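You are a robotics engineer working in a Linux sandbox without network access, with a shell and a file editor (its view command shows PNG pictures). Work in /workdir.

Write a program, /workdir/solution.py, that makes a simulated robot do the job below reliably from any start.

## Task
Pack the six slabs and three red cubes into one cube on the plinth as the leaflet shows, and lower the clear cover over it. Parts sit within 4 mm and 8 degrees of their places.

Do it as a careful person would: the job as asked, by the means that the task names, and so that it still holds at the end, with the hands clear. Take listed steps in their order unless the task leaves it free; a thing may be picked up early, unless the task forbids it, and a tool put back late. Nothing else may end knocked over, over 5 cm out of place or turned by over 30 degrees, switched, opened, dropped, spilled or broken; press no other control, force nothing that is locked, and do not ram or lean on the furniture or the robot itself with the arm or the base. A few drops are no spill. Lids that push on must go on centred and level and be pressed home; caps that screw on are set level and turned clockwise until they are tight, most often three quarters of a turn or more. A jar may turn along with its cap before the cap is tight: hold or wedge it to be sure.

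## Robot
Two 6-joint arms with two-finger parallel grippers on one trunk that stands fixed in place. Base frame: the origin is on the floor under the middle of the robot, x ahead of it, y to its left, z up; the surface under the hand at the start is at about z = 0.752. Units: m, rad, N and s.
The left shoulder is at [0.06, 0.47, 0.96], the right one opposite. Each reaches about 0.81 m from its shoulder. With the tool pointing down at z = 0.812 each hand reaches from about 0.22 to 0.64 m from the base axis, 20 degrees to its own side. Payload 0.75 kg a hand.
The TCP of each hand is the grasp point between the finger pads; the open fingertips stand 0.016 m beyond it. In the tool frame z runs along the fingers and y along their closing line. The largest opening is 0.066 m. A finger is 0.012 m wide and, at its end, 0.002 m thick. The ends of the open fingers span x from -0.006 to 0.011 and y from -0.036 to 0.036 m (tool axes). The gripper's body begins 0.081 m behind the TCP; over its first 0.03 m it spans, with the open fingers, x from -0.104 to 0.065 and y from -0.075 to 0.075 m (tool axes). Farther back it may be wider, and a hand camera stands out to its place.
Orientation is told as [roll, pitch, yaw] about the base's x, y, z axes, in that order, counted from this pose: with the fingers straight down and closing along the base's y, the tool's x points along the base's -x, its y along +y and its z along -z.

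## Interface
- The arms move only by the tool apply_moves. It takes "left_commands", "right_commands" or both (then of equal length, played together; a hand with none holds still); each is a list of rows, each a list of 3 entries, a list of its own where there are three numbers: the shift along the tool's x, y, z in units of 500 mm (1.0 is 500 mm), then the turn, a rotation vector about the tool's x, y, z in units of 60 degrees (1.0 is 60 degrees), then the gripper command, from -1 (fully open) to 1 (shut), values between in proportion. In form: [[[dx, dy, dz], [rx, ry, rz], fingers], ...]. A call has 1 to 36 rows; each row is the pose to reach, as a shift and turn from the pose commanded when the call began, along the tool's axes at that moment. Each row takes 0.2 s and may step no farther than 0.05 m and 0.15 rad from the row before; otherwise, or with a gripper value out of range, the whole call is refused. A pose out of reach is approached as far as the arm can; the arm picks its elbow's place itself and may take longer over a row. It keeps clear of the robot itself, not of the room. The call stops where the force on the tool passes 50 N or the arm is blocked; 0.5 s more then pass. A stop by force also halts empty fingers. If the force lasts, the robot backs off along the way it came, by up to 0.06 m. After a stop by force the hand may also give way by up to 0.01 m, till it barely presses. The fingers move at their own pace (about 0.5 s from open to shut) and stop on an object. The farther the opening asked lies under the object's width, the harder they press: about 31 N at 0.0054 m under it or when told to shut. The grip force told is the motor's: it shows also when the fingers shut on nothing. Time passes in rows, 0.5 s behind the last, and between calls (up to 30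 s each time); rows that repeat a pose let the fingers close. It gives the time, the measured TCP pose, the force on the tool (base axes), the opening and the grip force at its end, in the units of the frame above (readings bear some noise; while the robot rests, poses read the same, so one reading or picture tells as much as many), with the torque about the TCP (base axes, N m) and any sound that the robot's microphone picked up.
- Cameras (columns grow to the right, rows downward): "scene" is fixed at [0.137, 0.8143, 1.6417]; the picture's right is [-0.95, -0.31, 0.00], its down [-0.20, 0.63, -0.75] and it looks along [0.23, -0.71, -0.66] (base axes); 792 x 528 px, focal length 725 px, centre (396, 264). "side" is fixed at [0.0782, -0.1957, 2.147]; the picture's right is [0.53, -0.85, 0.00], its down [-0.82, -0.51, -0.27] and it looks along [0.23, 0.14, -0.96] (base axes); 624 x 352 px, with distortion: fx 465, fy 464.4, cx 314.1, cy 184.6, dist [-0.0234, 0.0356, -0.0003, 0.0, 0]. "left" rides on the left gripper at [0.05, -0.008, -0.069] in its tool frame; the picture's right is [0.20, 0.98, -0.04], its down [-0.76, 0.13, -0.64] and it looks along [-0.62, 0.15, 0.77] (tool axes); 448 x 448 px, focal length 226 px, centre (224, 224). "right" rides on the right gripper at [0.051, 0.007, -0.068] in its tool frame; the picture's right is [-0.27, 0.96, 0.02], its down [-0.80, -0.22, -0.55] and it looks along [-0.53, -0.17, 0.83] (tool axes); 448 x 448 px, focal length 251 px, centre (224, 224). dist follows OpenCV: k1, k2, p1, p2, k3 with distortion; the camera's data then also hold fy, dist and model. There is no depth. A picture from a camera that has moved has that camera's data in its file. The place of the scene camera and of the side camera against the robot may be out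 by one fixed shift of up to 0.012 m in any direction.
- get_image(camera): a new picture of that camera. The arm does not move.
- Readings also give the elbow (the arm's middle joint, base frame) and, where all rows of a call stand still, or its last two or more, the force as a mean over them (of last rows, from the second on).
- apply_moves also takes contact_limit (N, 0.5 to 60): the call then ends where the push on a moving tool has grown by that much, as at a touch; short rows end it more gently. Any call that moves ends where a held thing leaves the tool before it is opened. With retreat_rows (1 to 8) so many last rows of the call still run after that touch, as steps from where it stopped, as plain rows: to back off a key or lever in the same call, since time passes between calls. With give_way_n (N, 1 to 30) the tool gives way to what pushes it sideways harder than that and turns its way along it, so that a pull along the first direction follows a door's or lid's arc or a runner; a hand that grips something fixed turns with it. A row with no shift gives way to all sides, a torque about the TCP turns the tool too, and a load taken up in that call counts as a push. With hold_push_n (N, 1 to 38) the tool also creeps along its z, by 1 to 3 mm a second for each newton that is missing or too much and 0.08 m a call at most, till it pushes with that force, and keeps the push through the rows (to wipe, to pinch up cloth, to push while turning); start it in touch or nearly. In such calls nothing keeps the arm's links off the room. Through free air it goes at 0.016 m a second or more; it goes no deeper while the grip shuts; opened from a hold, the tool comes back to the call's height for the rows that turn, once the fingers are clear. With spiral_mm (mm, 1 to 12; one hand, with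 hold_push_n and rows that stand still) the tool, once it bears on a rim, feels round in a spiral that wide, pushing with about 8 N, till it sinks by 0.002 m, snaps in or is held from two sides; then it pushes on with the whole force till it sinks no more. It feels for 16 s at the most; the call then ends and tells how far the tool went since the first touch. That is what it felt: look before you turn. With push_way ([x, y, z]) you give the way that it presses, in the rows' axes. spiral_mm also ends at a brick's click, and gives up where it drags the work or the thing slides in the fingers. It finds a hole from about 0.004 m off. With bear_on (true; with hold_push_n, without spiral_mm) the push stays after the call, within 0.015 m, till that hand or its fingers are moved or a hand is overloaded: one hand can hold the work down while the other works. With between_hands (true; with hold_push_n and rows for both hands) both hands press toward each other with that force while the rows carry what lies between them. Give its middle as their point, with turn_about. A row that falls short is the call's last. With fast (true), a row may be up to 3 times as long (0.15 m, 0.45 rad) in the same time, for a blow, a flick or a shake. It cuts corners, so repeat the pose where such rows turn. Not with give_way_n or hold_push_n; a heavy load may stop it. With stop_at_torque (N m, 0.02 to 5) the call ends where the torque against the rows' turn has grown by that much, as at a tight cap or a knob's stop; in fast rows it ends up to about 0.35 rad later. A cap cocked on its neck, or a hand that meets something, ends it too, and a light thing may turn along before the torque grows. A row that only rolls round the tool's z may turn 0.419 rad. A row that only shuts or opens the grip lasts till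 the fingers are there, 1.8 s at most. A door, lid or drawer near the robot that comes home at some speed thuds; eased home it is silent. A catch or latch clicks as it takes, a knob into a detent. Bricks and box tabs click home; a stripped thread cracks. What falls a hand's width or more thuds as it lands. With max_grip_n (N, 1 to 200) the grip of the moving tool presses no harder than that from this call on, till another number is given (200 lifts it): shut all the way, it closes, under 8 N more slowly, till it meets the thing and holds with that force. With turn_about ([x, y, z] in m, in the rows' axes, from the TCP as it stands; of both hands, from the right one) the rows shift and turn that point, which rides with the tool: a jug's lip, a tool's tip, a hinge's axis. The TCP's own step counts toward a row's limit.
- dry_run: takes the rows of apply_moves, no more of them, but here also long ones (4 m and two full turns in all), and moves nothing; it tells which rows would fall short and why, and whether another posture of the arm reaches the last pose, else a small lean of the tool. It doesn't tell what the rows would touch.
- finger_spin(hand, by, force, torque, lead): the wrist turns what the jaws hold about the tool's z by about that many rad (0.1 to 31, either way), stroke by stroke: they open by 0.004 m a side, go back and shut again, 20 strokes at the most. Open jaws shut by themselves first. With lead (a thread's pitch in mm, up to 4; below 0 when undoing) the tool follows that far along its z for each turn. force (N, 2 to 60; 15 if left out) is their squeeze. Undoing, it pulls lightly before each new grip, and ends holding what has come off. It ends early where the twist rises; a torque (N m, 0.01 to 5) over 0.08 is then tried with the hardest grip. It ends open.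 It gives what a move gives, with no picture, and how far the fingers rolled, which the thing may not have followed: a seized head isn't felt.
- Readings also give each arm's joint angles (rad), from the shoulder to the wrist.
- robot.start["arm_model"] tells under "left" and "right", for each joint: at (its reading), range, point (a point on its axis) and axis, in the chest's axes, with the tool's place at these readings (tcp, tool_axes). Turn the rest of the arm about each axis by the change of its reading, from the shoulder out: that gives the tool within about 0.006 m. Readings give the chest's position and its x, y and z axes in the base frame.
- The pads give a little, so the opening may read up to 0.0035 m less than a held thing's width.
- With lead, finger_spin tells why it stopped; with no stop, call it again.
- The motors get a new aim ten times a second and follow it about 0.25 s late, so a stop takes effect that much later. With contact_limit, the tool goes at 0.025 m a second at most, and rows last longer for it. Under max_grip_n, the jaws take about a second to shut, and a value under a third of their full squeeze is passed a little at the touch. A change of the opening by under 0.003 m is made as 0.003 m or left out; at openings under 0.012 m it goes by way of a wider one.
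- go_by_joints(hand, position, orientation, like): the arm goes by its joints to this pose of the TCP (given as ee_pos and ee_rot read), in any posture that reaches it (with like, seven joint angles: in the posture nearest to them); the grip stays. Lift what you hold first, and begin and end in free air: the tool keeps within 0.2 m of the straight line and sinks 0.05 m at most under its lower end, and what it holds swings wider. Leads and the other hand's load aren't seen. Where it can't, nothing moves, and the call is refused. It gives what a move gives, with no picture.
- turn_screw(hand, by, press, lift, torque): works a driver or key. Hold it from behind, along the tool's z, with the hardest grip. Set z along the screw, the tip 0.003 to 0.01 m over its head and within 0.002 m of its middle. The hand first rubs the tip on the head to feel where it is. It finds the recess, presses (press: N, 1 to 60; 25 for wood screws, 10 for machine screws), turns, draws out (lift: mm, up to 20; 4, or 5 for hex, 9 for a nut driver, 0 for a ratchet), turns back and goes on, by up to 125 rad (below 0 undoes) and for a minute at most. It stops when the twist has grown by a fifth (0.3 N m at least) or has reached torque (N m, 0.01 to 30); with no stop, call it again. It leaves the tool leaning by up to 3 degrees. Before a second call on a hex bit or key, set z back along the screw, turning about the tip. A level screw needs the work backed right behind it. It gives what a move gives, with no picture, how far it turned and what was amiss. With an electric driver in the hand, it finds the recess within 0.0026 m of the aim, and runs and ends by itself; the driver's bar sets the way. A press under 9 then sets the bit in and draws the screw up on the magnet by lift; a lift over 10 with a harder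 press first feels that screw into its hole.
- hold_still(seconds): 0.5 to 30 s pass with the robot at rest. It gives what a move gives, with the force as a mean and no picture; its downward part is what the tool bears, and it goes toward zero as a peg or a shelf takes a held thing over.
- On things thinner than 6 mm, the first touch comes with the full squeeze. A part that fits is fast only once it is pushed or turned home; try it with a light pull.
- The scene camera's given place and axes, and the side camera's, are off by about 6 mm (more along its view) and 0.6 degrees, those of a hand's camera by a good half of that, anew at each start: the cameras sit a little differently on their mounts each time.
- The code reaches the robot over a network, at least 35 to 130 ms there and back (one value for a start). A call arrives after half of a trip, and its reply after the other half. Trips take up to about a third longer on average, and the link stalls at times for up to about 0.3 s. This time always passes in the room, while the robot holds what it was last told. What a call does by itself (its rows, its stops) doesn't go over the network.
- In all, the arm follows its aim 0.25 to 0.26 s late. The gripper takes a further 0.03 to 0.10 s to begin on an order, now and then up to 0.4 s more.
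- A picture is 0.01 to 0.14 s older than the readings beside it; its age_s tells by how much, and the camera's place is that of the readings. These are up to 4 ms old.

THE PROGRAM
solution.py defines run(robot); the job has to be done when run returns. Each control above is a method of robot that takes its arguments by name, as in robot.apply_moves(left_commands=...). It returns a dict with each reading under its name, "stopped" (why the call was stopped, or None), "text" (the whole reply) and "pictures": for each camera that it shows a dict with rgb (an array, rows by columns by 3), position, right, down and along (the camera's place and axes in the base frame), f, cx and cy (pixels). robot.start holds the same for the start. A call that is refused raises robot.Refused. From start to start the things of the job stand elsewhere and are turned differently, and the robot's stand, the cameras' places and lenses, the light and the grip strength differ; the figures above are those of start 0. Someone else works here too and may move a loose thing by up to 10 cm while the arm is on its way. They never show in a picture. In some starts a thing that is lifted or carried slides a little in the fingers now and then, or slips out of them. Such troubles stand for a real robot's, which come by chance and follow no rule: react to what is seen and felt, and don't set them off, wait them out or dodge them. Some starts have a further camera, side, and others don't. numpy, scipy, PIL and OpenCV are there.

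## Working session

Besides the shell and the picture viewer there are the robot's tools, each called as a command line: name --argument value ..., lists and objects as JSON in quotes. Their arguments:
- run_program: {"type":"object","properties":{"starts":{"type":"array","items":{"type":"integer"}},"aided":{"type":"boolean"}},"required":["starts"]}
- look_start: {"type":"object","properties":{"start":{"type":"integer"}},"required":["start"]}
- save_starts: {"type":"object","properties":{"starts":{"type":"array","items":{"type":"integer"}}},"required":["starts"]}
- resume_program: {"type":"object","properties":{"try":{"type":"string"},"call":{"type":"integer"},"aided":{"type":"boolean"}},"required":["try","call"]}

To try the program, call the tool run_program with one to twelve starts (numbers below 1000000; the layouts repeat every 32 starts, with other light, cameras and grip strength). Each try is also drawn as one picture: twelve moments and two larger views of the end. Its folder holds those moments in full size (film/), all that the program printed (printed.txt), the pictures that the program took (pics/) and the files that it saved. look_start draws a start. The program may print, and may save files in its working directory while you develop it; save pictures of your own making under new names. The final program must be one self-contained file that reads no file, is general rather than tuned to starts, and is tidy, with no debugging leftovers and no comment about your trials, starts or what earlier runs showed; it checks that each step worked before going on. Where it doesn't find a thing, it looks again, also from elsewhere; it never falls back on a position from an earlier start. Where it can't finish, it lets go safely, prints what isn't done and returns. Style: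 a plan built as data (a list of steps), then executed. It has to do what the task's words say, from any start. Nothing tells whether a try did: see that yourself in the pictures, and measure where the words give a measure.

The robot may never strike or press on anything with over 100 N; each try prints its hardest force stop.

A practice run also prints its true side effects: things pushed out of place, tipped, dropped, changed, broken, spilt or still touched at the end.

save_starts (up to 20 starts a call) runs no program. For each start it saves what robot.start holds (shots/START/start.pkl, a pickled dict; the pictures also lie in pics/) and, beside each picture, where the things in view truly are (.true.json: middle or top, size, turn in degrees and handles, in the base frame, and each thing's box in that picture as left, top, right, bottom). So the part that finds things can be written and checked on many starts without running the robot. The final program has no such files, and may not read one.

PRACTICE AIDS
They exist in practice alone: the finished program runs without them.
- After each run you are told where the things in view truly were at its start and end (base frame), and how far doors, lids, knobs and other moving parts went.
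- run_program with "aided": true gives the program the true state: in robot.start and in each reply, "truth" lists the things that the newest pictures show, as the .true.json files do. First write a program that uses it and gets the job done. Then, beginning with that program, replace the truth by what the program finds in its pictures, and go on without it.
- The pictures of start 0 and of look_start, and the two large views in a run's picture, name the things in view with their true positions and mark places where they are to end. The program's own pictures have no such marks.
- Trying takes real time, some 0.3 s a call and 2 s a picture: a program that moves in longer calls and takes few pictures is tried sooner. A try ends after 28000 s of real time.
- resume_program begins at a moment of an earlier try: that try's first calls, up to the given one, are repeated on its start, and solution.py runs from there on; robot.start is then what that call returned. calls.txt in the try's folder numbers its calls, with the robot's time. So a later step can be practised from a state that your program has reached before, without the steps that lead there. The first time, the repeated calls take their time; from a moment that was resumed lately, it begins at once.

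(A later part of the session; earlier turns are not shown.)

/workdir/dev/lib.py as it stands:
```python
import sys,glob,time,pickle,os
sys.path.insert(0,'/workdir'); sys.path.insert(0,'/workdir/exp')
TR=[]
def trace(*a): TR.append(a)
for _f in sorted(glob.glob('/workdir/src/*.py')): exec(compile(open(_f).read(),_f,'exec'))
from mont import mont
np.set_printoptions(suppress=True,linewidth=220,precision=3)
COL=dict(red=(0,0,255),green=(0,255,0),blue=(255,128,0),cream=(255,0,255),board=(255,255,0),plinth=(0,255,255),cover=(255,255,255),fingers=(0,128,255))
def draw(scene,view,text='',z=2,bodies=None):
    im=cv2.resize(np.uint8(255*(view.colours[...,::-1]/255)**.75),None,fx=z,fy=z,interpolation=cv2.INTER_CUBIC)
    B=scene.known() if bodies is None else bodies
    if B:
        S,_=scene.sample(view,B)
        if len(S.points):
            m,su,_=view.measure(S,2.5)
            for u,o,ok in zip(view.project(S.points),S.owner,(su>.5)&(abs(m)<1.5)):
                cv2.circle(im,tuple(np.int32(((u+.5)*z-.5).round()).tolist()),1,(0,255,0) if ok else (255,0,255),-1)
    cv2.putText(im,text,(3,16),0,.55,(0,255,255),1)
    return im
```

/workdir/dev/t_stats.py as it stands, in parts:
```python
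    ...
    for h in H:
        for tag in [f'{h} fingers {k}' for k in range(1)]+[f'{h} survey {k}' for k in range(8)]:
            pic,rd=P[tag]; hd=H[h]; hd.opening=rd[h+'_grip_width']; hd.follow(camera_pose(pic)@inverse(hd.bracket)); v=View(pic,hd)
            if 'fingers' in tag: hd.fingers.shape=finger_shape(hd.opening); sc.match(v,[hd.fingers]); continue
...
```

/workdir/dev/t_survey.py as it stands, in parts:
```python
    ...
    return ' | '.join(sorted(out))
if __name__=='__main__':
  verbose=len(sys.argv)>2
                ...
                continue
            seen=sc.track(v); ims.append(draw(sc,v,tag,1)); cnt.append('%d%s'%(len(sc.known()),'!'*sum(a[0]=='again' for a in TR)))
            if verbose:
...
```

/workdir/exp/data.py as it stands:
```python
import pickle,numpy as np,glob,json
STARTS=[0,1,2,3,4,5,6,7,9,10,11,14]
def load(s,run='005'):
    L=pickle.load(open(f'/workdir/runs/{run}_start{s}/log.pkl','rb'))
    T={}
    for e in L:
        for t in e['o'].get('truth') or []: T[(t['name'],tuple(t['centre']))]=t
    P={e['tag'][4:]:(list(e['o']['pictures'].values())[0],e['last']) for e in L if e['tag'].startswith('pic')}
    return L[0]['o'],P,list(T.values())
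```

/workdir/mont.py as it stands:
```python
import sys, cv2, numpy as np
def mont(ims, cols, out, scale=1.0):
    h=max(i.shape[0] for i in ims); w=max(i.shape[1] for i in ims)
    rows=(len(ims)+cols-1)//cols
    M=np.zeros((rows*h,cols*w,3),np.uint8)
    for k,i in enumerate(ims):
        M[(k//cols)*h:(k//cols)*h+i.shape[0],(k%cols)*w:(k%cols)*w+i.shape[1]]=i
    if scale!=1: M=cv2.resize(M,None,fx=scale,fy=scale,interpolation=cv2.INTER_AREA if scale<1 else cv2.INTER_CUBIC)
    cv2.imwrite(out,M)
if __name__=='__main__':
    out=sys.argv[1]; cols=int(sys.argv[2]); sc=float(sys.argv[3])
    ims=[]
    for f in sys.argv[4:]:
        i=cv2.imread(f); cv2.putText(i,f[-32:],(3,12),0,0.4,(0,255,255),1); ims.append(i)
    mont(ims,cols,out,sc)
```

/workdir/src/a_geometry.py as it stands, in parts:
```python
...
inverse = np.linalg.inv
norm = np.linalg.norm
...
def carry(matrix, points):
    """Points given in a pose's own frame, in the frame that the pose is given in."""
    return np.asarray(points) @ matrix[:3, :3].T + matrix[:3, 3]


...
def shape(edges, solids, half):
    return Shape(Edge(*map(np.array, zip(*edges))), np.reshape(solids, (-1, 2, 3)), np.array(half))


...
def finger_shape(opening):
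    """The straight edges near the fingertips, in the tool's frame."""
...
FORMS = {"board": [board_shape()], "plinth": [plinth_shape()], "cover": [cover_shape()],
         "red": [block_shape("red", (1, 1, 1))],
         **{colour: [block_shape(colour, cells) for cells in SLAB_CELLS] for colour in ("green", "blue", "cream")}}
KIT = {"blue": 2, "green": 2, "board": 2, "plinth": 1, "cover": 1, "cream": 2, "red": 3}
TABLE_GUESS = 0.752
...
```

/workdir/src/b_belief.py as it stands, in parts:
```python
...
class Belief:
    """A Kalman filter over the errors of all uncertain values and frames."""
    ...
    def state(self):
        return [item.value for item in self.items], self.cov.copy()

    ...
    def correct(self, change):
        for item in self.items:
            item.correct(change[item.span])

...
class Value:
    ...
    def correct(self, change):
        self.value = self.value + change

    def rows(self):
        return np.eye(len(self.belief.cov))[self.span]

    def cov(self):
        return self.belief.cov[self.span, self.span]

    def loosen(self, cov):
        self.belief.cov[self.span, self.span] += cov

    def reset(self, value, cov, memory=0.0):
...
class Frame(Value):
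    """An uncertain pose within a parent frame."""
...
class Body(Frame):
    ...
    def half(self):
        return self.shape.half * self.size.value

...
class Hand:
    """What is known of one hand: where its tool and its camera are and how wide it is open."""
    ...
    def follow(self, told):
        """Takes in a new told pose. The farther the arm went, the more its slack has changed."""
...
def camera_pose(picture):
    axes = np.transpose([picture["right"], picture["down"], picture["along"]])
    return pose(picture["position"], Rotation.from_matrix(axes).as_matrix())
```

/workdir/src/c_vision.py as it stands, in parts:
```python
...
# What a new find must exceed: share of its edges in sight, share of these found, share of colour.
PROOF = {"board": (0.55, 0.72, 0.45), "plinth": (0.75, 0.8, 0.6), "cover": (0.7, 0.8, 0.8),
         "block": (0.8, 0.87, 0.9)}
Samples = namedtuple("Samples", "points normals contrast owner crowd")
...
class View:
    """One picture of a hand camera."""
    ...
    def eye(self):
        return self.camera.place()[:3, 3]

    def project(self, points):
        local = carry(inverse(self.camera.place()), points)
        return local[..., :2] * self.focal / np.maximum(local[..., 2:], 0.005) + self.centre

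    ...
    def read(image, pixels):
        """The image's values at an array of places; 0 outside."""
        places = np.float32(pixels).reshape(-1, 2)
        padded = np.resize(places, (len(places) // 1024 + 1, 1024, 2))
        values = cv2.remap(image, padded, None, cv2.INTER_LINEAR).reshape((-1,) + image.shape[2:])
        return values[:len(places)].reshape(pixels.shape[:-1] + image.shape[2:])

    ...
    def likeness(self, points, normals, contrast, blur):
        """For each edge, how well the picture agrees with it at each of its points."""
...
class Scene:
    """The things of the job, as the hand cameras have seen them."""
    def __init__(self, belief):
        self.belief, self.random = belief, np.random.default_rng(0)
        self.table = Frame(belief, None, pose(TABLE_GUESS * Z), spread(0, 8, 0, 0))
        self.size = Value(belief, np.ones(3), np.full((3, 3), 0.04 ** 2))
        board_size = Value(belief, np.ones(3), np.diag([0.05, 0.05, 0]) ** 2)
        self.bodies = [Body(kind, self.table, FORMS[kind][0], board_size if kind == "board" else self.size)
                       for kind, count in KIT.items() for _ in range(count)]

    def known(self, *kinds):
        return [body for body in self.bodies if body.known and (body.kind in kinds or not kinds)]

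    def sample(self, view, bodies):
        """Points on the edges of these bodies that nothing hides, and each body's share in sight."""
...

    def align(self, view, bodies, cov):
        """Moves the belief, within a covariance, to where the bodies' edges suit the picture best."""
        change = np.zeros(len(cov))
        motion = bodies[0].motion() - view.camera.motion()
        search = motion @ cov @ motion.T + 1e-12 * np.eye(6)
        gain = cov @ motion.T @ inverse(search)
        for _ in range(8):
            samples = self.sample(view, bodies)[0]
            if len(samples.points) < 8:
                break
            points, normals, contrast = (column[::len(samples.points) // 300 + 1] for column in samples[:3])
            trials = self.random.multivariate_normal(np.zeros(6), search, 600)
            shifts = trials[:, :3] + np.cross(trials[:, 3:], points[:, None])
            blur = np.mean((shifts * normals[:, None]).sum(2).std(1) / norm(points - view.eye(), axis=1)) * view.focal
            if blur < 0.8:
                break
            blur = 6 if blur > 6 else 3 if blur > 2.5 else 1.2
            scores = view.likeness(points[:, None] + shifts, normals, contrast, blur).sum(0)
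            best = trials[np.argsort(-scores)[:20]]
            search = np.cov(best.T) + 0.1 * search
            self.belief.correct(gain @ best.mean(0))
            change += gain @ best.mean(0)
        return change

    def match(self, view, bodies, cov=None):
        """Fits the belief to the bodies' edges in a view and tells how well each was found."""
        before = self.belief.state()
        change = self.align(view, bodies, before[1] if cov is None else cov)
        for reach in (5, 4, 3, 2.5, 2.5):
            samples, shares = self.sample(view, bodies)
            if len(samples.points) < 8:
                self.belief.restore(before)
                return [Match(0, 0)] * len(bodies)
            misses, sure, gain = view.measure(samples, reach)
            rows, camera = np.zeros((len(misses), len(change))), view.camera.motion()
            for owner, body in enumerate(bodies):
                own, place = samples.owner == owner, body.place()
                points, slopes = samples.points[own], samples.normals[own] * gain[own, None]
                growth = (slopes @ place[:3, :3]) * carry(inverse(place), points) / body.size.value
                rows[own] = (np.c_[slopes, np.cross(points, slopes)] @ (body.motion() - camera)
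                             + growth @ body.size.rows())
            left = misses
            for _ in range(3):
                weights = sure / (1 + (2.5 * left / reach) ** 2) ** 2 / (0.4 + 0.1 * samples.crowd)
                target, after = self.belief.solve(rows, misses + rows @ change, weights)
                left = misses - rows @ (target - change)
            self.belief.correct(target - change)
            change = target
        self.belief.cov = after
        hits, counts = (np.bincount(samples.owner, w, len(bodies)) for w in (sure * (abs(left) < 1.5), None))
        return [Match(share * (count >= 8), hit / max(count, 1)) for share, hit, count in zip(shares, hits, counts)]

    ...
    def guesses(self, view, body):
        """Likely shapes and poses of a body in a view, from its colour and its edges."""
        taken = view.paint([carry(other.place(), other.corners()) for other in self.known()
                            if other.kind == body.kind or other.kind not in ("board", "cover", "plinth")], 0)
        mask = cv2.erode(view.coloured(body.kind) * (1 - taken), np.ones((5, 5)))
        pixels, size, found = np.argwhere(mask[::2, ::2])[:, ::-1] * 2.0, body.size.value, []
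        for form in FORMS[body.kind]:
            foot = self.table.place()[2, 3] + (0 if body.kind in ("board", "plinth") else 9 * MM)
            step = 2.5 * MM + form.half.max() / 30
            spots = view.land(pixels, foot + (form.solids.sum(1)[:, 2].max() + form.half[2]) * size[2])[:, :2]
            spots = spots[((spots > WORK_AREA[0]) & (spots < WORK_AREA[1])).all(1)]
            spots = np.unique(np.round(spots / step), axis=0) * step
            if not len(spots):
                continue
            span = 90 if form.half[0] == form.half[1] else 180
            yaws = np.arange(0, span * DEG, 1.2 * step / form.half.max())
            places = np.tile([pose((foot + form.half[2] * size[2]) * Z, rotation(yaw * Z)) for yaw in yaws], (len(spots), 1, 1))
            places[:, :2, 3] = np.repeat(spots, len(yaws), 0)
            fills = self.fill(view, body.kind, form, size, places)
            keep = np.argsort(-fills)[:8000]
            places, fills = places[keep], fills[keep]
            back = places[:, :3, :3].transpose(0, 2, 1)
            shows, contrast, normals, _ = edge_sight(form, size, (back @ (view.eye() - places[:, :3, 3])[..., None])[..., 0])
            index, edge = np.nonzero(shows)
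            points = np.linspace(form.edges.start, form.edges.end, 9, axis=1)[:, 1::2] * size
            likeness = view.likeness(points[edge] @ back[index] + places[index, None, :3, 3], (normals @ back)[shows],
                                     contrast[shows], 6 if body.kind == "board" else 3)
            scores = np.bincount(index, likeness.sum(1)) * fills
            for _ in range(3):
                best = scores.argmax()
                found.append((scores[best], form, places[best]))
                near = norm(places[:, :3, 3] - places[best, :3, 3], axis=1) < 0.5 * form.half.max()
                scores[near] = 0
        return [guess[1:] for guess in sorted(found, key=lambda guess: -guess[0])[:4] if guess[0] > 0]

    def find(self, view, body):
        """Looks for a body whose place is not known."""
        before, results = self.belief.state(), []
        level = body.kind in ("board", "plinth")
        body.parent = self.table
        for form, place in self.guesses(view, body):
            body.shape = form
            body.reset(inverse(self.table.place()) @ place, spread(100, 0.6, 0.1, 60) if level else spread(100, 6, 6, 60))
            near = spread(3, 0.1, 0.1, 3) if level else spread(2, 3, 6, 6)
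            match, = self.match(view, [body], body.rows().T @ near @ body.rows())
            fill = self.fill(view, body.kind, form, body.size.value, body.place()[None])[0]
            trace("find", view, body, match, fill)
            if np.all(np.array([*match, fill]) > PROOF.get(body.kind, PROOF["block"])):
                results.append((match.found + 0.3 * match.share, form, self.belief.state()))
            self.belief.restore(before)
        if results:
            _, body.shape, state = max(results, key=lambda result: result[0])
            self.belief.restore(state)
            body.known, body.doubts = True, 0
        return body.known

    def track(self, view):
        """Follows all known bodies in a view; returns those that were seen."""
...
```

View /workdir/tmp/a.png

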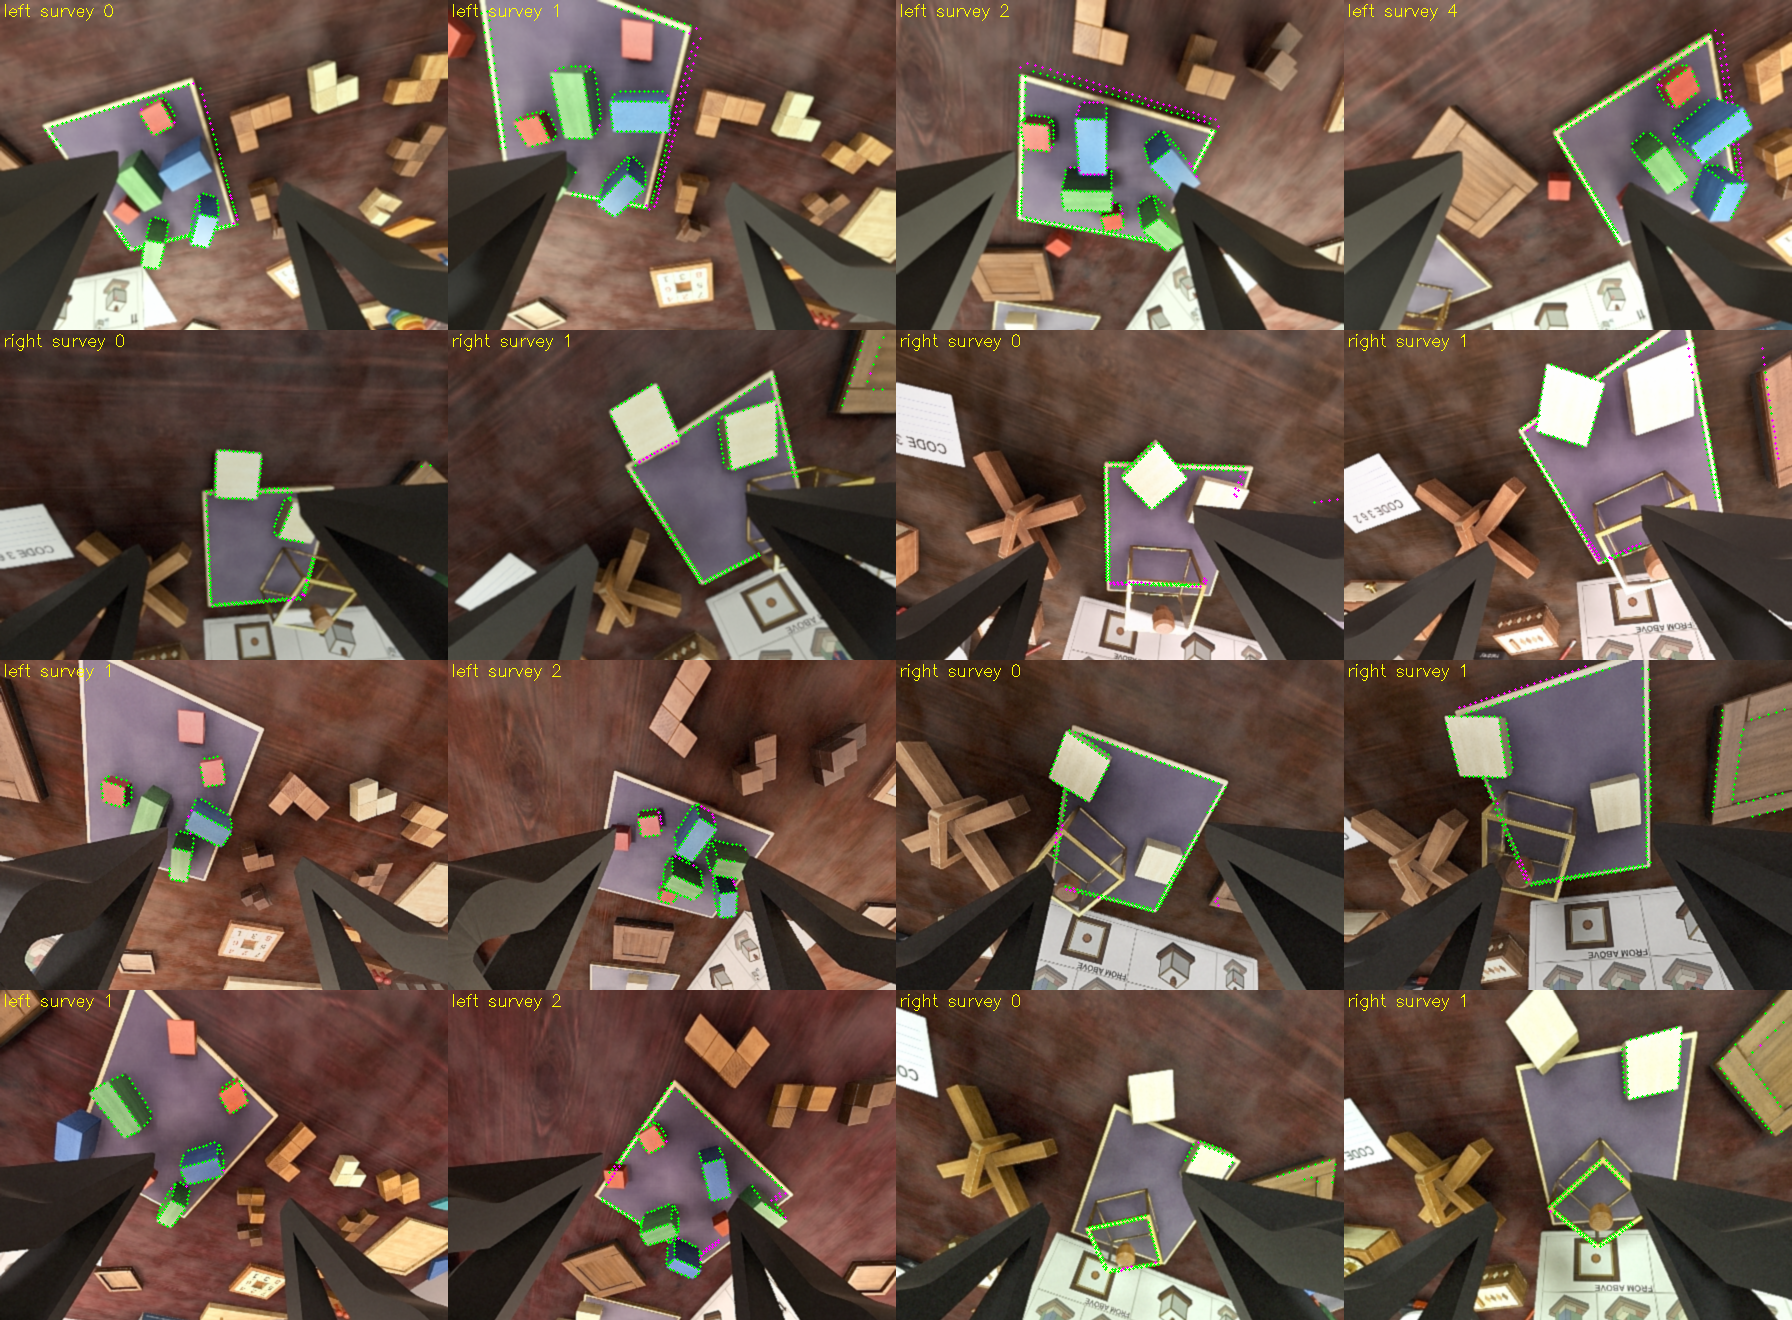

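```bash
cd /workdir && python3 - <<'E'
s=open('src/c_vision.py').read()
i=s.index('    def align('); j=s.index('    def match(')
s=s[:i]+'''    def leverage(self, view, bodies, samples):
        """How each sample moves against the camera with each entry of the filter's state."""
        slopes, camera = np.zeros(samples.points.shape + (len(self.belief.cov),)), view.camera.motion()
        for owner, body in enumerate(bodies):
            own, place, motion = samples.owner == owner, body.place(), body.motion() - camera
            points = samples.points[own]
            growth = place[:3, :3] * (carry(inverse(place), points) / body.size.value)[:, None]
            slopes[own] = (motion[:3] + np.cross(np.eye(3), points[:, None]) @ motion[3:]
                           + growth @ body.size.rows())
        return slopes

    def align(self, view, bodies, cov):
        """Moves the belief, within a covariance, to where the bodies' edges suit the picture best.

        Random trials are drawn along the directions that show most, then narrowed to the best.
        """
        change, (variances, axes) = np.zeros(len(cov)), np.linalg.eigh(cov)
        basis = axes * np.sqrt(np.maximum(variances, 0))
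        for _ in range(9):
            samples = self.sample(view, bodies)[0]
            samples = Samples(*(column[::len(column) // 300 + 1] for column in samples))
            if len(samples.points) < 10:
                break
            slopes = self.leverage(view, bodies, samples)
            gain = view.focal / norm(samples.points - view.eye(), axis=1) / np.sqrt(len(slopes))
            _, sizes, modes = np.linalg.svd(np.einsum("n,ni,nij->nj", gain, samples.normals, slopes) @ basis, False)
            if norm(sizes) < 0.8:
                break
            basis = basis @ modes[:9].T
            trials = self.random.standard_normal((9, 700))
            points = samples.points[:, None] + (slopes @ basis @ trials).transpose(0, 2, 1)
            blur = 6 if norm(sizes) > 7 else 3 if norm(sizes) > 2.5 else 1.2
            scores = view.likeness(points, samples.normals, samples.contrast, blur).sum(0)
            best = trials[:, np.argsort(-scores)[:25]]
            self.belief.correct(basis @ best.mean(1))
            change += basis @ best.mean(1)
            basis = basis @ np.linalg.cholesky(np.cov(best) + 0.1 * np.eye(9))
        return change

'''+s[j:]
i=s.index('            rows, camera = np.zeros((len(misses)'); j=s.index('            left = misses\n')
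s=s[:i]+'''            rows = np.einsum("n,ni,nij->nj", gain, samples.normals, self.leverage(view, bodies, samples))
'''+s[j:]
open('src/c_vision.py','w').write(s)
s=open('dev/t_survey.py').read()
s=s.replace("seen=sc.track(v);","old=sc.known(); seen=sc.track(v); note(sc,v,old,T,s,tag);")
s=s.replace("if __name__=='__main__':",'''FP=[]
def note(sc,v,old,T,s,tag):
    for b in sc.known():
        if b in old: continue
        d=min([norm(b.place()[:2,3]-t['centre'][:2]) for t in T if b.kind+' slab' in t['name'] or t['name']==b.kind+' cube' or t['name'].endswith(' '+b.kind)]+[9])
        if d>.028 or (b.kind in('green','blue') and b.shape.half[2]<.02) or (b.kind=='cream' and b.shape.half[2]>.02):
            im=cv2.copyMakeBorder(draw(sc,v,'',3,[b]),150,150,150,150,0); u=np.int32(v.project(b.place()[:3,3])*3); im=im[u[1]:u[1]+300,u[0]:u[0]+300].copy(); cv2.putText(im,f'{s} {tag} {b.kind} {d*1e3:.0f}',(3,16),0,.5,(0,255,255),1); FP.append(im); mont(FP,6,f'/workdir/tmp/fp{eval(sys.argv[1])[0]}.png')
if __name__=='__main__':''')
open('dev/t_survey.py','w').write(s)
E
export OPENBLAS_NUM_THREADS=1; python3 dev/t_survey.py "[0,1,2,3,4,5]" > tmp/o1 & python3 dev/t_survey.py "[6,7,9,10,11,14]" >tmp/o2; wait; cat tmp/o1 tmp/o2 | grep -oE "^[0-9].*|[a-z]+ MISSING|boa [^|]*" | tr '\n' ' ' | sed -E 's/ ([0-9]+ t [0-9])/\n\1/g'; python3 mont.py tmp/a.png 1 1 tmp/fp*.png
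```

```text
0 t 22 0 0 0 0 0 0 0 0 0 0 0 0 0 0 0 0 k 1.000 true 1.023 blue MISSING blue MISSING board MISSING board MISSING cover MISSING cream MISSING cream MISSING green MISSING green MISSING plinth MISSING red MISSING red MISSING red MISSING
1 t 23 0 0 0 0 0 0 0 0 0 0 0 0 0 0 0 0 k 1.000 true 0.966 blue MISSING blue MISSING board MISSING board MISSING cover MISSING cream MISSING cream MISSING green MISSING green MISSING plinth MISSING red MISSING red MISSING red MISSING
2 t 22 0 0 0 0 0 0 0 0 0 0 0 0 0 0 0 0 k 1.000 true 0.980 blue MISSING blue MISSING board MISSING board MISSING cover MISSING cream MISSING cream MISSING green MISSING green MISSING plinth MISSING red MISSING red MISSING red MISSING
3 t 25 0 0 0 0 0 0 0 0 0 0 0 0 0 0 0 0 k 1.000 true 1.046 blue MISSING blue MISSING board MISSING board MISSING cover MISSING cream MISSING cream MISSING green MISSING green MISSING plinth MISSING red MISSING red MISSING red MISSING
4 t 21 0 0 0 0 0 0 0 0 0 0 0 0 0 0 0 0 k 1.000 true 0.971 blue MISSING blue MISSING board MISSING board MISSING cover MISSING cream MISSING cream MISSING green MISSING green MISSING plinth MISSING red MISSING red MISSING red MISSING
5 t 26 0 0 0 0 0 0 0 0 0 0 0 0 0 0 0 0 k 1.000 true 0.947 blue MISSING blue MISSING board MISSING board MISSING cover MISSING cream MISSING cream MISSING green MISSING green MISSING plinth MISSING red MISSING red MISSING red MISSING
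6 t 20 0 0 0 0 0 0 0 0 0 0 0 0 0 0 0 0 k 1.000 true 1.032 blue MISSING blue MISSING board MISSING board MISSING cover MISSING cream MISSING cream MISSING green MISSING green MISSING plinth MISSING red MISSING red MISSING red MISSING
7 t 24 0 0 0 0 0 0 0 0 0 0 0 0 0 0 0 0 k 1.000 true 1.075 blue MISSING blue MISSING board MISSING board MISSING cover MISSING cream MISSING cream MISSING green MISSING green MISSING plinth MISSING red MISSING red MISSING red MISSING
9 t 22 0 0 0 0 0 0 0 0 0 0 0 0 0 0 0 0 k 1.000 true 0.961 blue MISSING blue MISSING board MISSING board MISSING cover MISSING cream MISSING cream MISSING green MISSING green MISSING plinth MISSING red MISSING red MISSING red MISSING
10 t 23 0 0 0 0 0 0 0 0 0 0 0 0 0 0 0 0 k 1.000 true 0.947 blue MISSING blue MISSING board MISSING board MISSING cover MISSING cream MISSING cream MISSING green MISSING green MISSING plinth MISSING red MISSING red MISSING red MISSING
11 t 24 0 0 0 0 0 0 0 0 0 0 0 0 0 0 0 0 k 1.000 true 0.966 blue MISSING blue MISSING board MISSING board MISSING cover MISSING cream MISSING cream MISSING green MISSING green MISSING plinth MISSING red MISSING red MISSING red MISSING
14 t 22 0 0 0 0 0 0 0 0 0 0 0 0 0 0 0 0 k 1.000 true 1.046 blue MISSING blue MISSING board MISSING board MISSING cover MISSING cream MISSING cream MISSING green MISSING green MISSING plinth MISSING red MISSING red MISSING red MISSING [ WARN:0@0.006] global loadsave.cpp:275 findDecoder imread_('tmp/fp*.png'): can't open/read file: check file path/integrity
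Traceback (most recent call last):
  File "/workdir/mont.py", line 15, in <module>
    mont(ims,cols,out,sc)
    ~~~~^^^^^^^^^^^^^^^^^
  File "/workdir/mont.py", line 3, in mont
    h=max(i.shape[0] for i in ims); w=max(i.shape[1] for i in ims)
  File "/workdir/mont.py", line 3, in <genexpr>
    h=max(i.shape[0] for i in ims); w=max(i.shape[1] for i in ims)
          ^^^^^^^
AttributeError: 'NoneType' object has no attribute 'shape'
```

View /workdir/tmp/a.png

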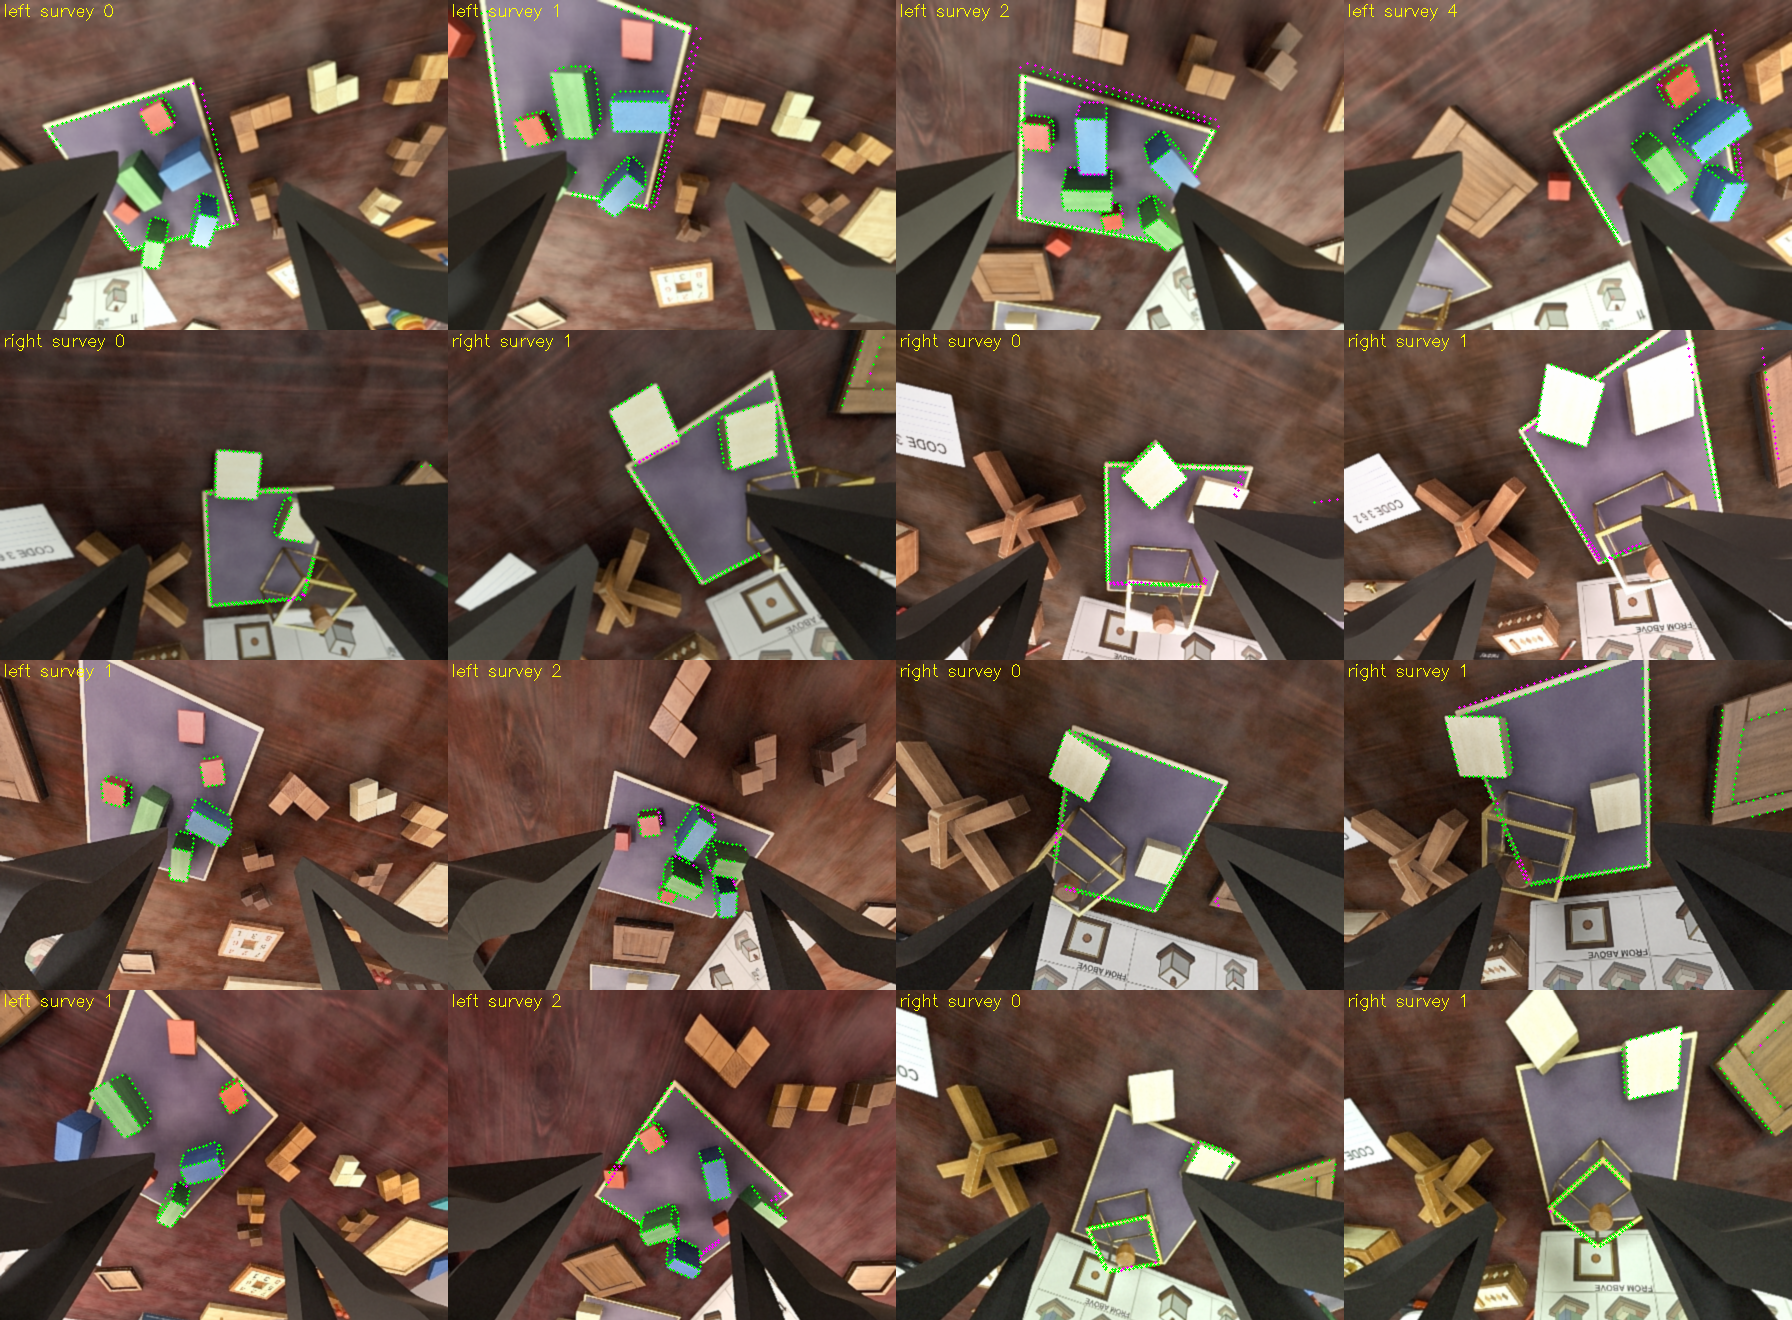

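```bash
cd /workdir && python3 - <<'E'
s=open('src/c_vision.py').read()
s=s.replace("np.cross(np.eye(3), points[:, None]) @ motion[3:]","np.cross(points[:, None], np.eye(3)) @ motion[3:]")
s=s.replace("match, = self.match(view, [body], body.rows().T @ near @ body.rows())","match, = self.match(view, [body], body.widened(near) + body.size.widened(body.size.cov()))")
open('src/c_vision.py','w').write(s)
s=open('src/b_belief.py').read()
s=s.replace('''    def loosen(self, cov):
        self.belief.cov[self.span, self.span] += cov
''','''    def widened(self, cov):
        """A covariance of this value as one of the whole state."""
        return self.rows().T @ cov @ self.rows()

    def loosen(self, cov):
        self.belief.cov += self.widened(cov)
''')
open('src/b_belief.py','w').write(s)
E
cat > dev/all_survey.sh <<'E'
cd /workdir; rm -f tmp/fp*.png; export OPENBLAS_NUM_THREADS=1; python3 dev/t_survey.py "[0,1,2,3,4,5]" > tmp/o1 & python3 dev/t_survey.py "[6,7,9,10,11,14]" >tmp/o2; wait; cat tmp/o1 tmp/o2 | grep -oE "^[0-9].*|[a-z]+ MISSING|boa [^|]*" | tr '\n' ' ' | sed -E 's/ ([0-9]+ t [0-9])/\n\1/g'; python3 mont.py tmp/a.png 1 1 tmp/fp*.png
E
bash dev/all_survey.sh
```

```text
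0 t 10 4 6 7 6! 8 8 8 9 12 12 12 12 12 12 12 12 k 1.029 true 1.023 boa -3 -2 -3 y0 t0  boa -4 -1 -4 y-0 t0  red MISSING
1 t 10 4 6 6 5! 8 9 10 10 12 13 13 13 13 13 13 13 k 0.972 true 0.966 boa -2 3 1 y-0 t0  boa 0 4 2 y0 t0 
2 t 10 3 5 5 5 7 7 8 8 10 10 10 10 11 12 12 12 k 0.991 true 0.980 boa 3 -1 -2 y-1 t0  boa 4 0 -2 y0 t0  red MISSING
3 t 12 3 5! 7 7 7 7 9 9 13 13 13 13 12! 12!!! 12 12!! k 1.049 true 1.046 boa -10 -4 -5 y-1 t0  boa 4 -11 -5 y-1 t0  red MISSING
4 t 7 6 7 9 9 9 9 11 11 12 13 13 13 13 13 13 13 k 0.980 true 0.971 boa -0 1 0 y0 t0  boa 1 -0 0 y-0 t0 
5 t 11 3 3 3 3 3 3 3 5 7 7! 7! 7! 8! 9 10! 10 k 0.878 true 0.947 blue MISSING blue MISSING boa 1 3 -1 y0 t0  boa 2 3 -2 y-0 t0  cream MISSING cream MISSING plinth MISSING
6 t 11 4 5 7 8 8 8 9 10 11 11 11 11 11 11 11 11 k 1.040 true 1.032 boa 1 8 0 y1 t0  boa 3 7 2 y0 t0  cover MISSING red MISSING
7 t 15 3 4 5 6 7 7 8 8 8! 9 9! 9 9 10 10 10 k 1.074 true 1.075 boa -19 -4 -6 y-0 t0  boa 11 0 -6 y0 t0  cover MISSING red MISSING red MISSING
9 t 10 4 5! 7 7 9 9 9 9 10 11 11 12 12 12 12 12 k 0.968 true 0.961 board MISSING board MISSING cream MISSING green MISSING
10 t 8 6 6! 7 7 7 9 10 10 12 12 12 12 12 12 12 12 k 0.958 true 0.947 boa -2 1 -6 y-0 t0  boa -4 -3 -6 y-1 t0  cream MISSING green MISSING
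11 t 8 5 8 9 9 10 11 11 12 12 12 12 13 13 13 13 13 k 0.967 true 0.966 boa 3 -5 -3 y-0 t0  boa 8 -7 -4 y-0 t0 
14 t 10 3 3 5 7 8 8 9 9 10 11 12 12 12 12 12 12 k 1.050 true 1.046 boa -4 -5 2 y-1 t0  boa -7 -6 2 y-0 t0  red MISSING 
```

View /workdir/tmp/a.png

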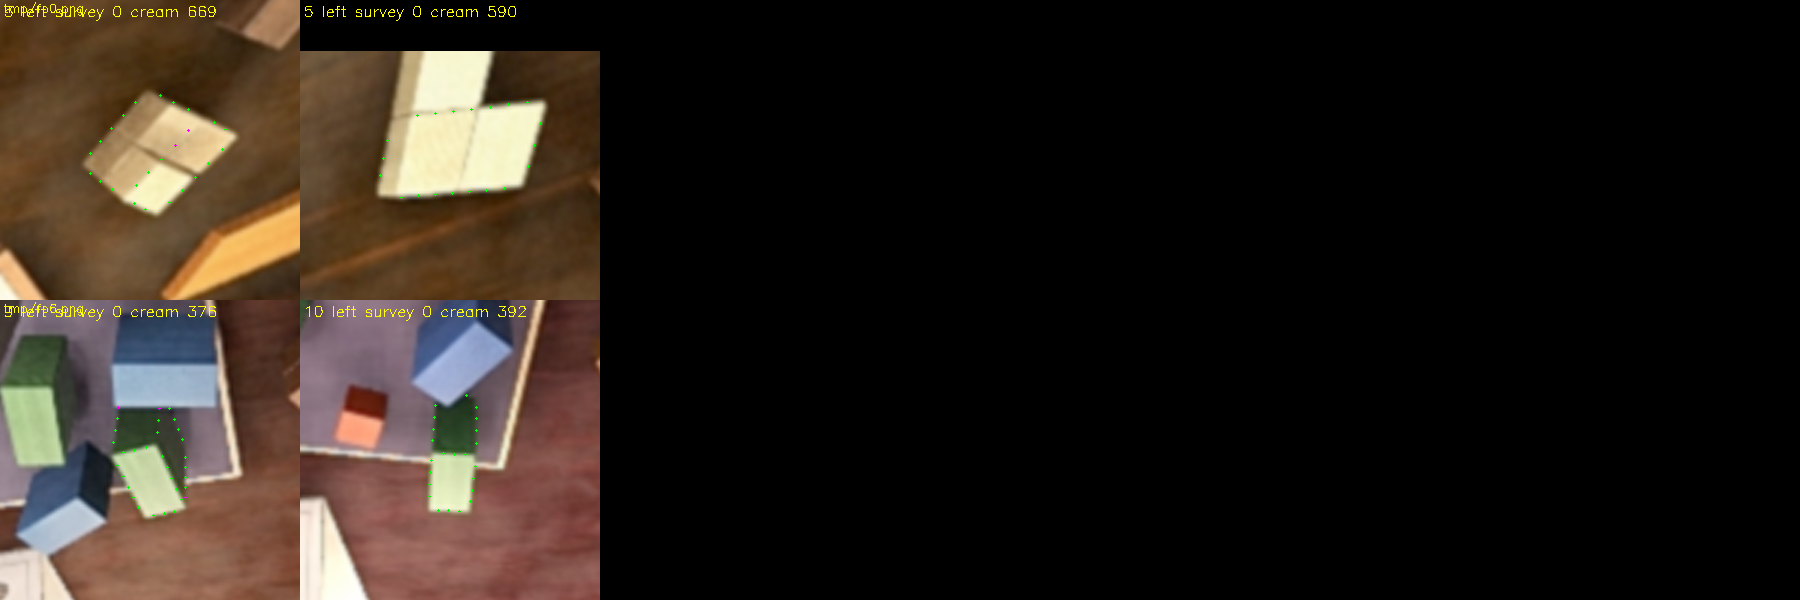

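```bash
cd /workdir && python3 - <<'E'
import cv2,numpy as np
from mont import mont
def t(s,k): 
    im=cv2.imread(f'tmp/s{s}.png'); return im[k//4*448:k//4*448+330,k%4*448:k%4*448+448]
mont([t(3,0),t(3,1),t(5,0),t(5,1),t(7,0),t(7,1),t(9,0),t(9,1)],4,'tmp/b.png')
E
```

```text
(no output)
```

View /workdir/tmp/b.png

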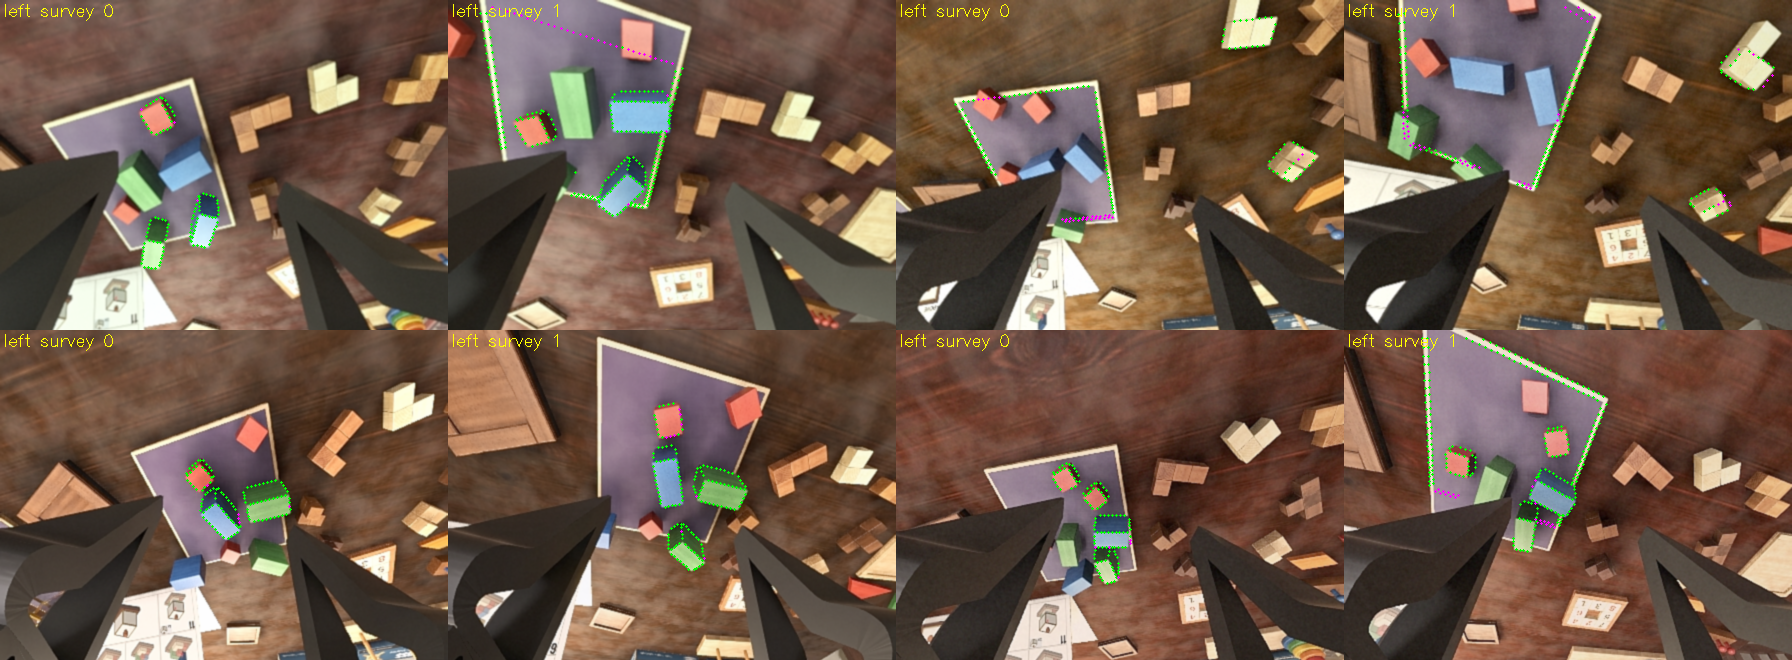

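```bash
cd /workdir && python3 - <<'E'
s=open('src/c_vision.py').read()
s=s.replace('''                scores[near] = 0
''','''                scores[near & (np.cos((turns - turns[best]) * 360 / span) > 0.5)] = 0
''')
s=s.replace("places, fills = places[keep], fills[keep]","places, fills, turns = places[keep], fills[keep], yaws[keep % len(yaws)]")
s=s.replace("for form in FORMS[body.kind]:","for form in FORMS[body.kind][:None if self.thorough else 1]:")
s=s.replace("        self.table = Frame(","        self.thorough = False\n        self.table = Frame(")
s=s.replace("for _ in range(3):\n                best = scores","for _ in range(5):\n                best = scores").replace("[:4] if guess[0] > 0]","[:6] if guess[0] > 0]")
s=s.replace('"board": (0.55, 0.72, 0.45)','"board": (0.6, 0.82, 0.45)')
open('src/c_vision.py','w').write(s)
s=open('src/a_geometry.py').read()
s=s.replace('KIT = {"blue": 2, "green": 2, "board": 2, "plinth": 1, "cover": 1, "cream": 2, "red": 3}','KIT = {"blue": 2, "green": 2, "plinth": 1, "cover": 1, "cream": 2, "red": 3, "board": 2}')
open('src/a_geometry.py','w').write(s)
E
cat > dev/t_rej.py <<'E'
from lib import *
import lib
from data import load,STARTS
R={}
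def tr(*a):
    if a[0]!='find' or a[3].share<.8: return
    v,b=a[1],a[2]; P=b.place()
    if b.kind=='board': return
    d,i=min([(norm(P[:2,3]-t['centre'][:2]),i) for i,t in enumerate(T) if b.kind+' slab' in t['name'] or t['name']==b.kind+' cube' or t['name'].endswith(' '+b.kind)])
    if d<.03 and a[3].found+a[4]>R.get((s,tag,i),(0,))[0]:
        im=cv2.copyMakeBorder(draw(sc,v,'',3,[b]),112,112,112,112,0); u=np.int32(v.project(b.place()[:3,3])*3); im=im[u[1]:u[1]+224,u[0]:u[0]+224].copy(); cv2.putText(im,f'{s} {b.kind} f{a[3].found:.2f} c{a[4]:.2f}',(3,16),0,.5,(0,255,255),1)
        R[s,tag,i]=(a[3].found+a[4],im,np.all(np.array([*a[3],a[4]])>PROOF.get(b.kind,PROOF['block'])))
lib.trace=tr
for s in eval(sys.argv[1]):
    st,P,T=load(s); be=Belief(); H={h:Hand(be,st,h) for h in('left','right')}; sc=Scene(be)
    for h in H:
        for tag in [f'{h} fingers {k}' for k in range(1)]+[f'{h} survey {k}' for k in range(4)]:
            pic,rd=P[tag]; hd=H[h]; hd.opening=rd[h+'_grip_width']; hd.follow(camera_pose(pic)@inverse(hd.bracket)); v=View(pic,hd)
            if 'fingers' in tag: hd.fingers.shape=finger_shape(hd.opening); sc.match(v,[hd.fingers]); continue
            sc.track(v)
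bad=[r[1] for r in R.values() if not r[2]]; print(len(R),len(bad)); mont(bad[:48],8,'/workdir/tmp/a.png')
E
OPENBLAS_NUM_THREADS=1 python3 dev/t_rej.py "[0,2,3,5,6,7,9,14]"
```

```text
153 96
```

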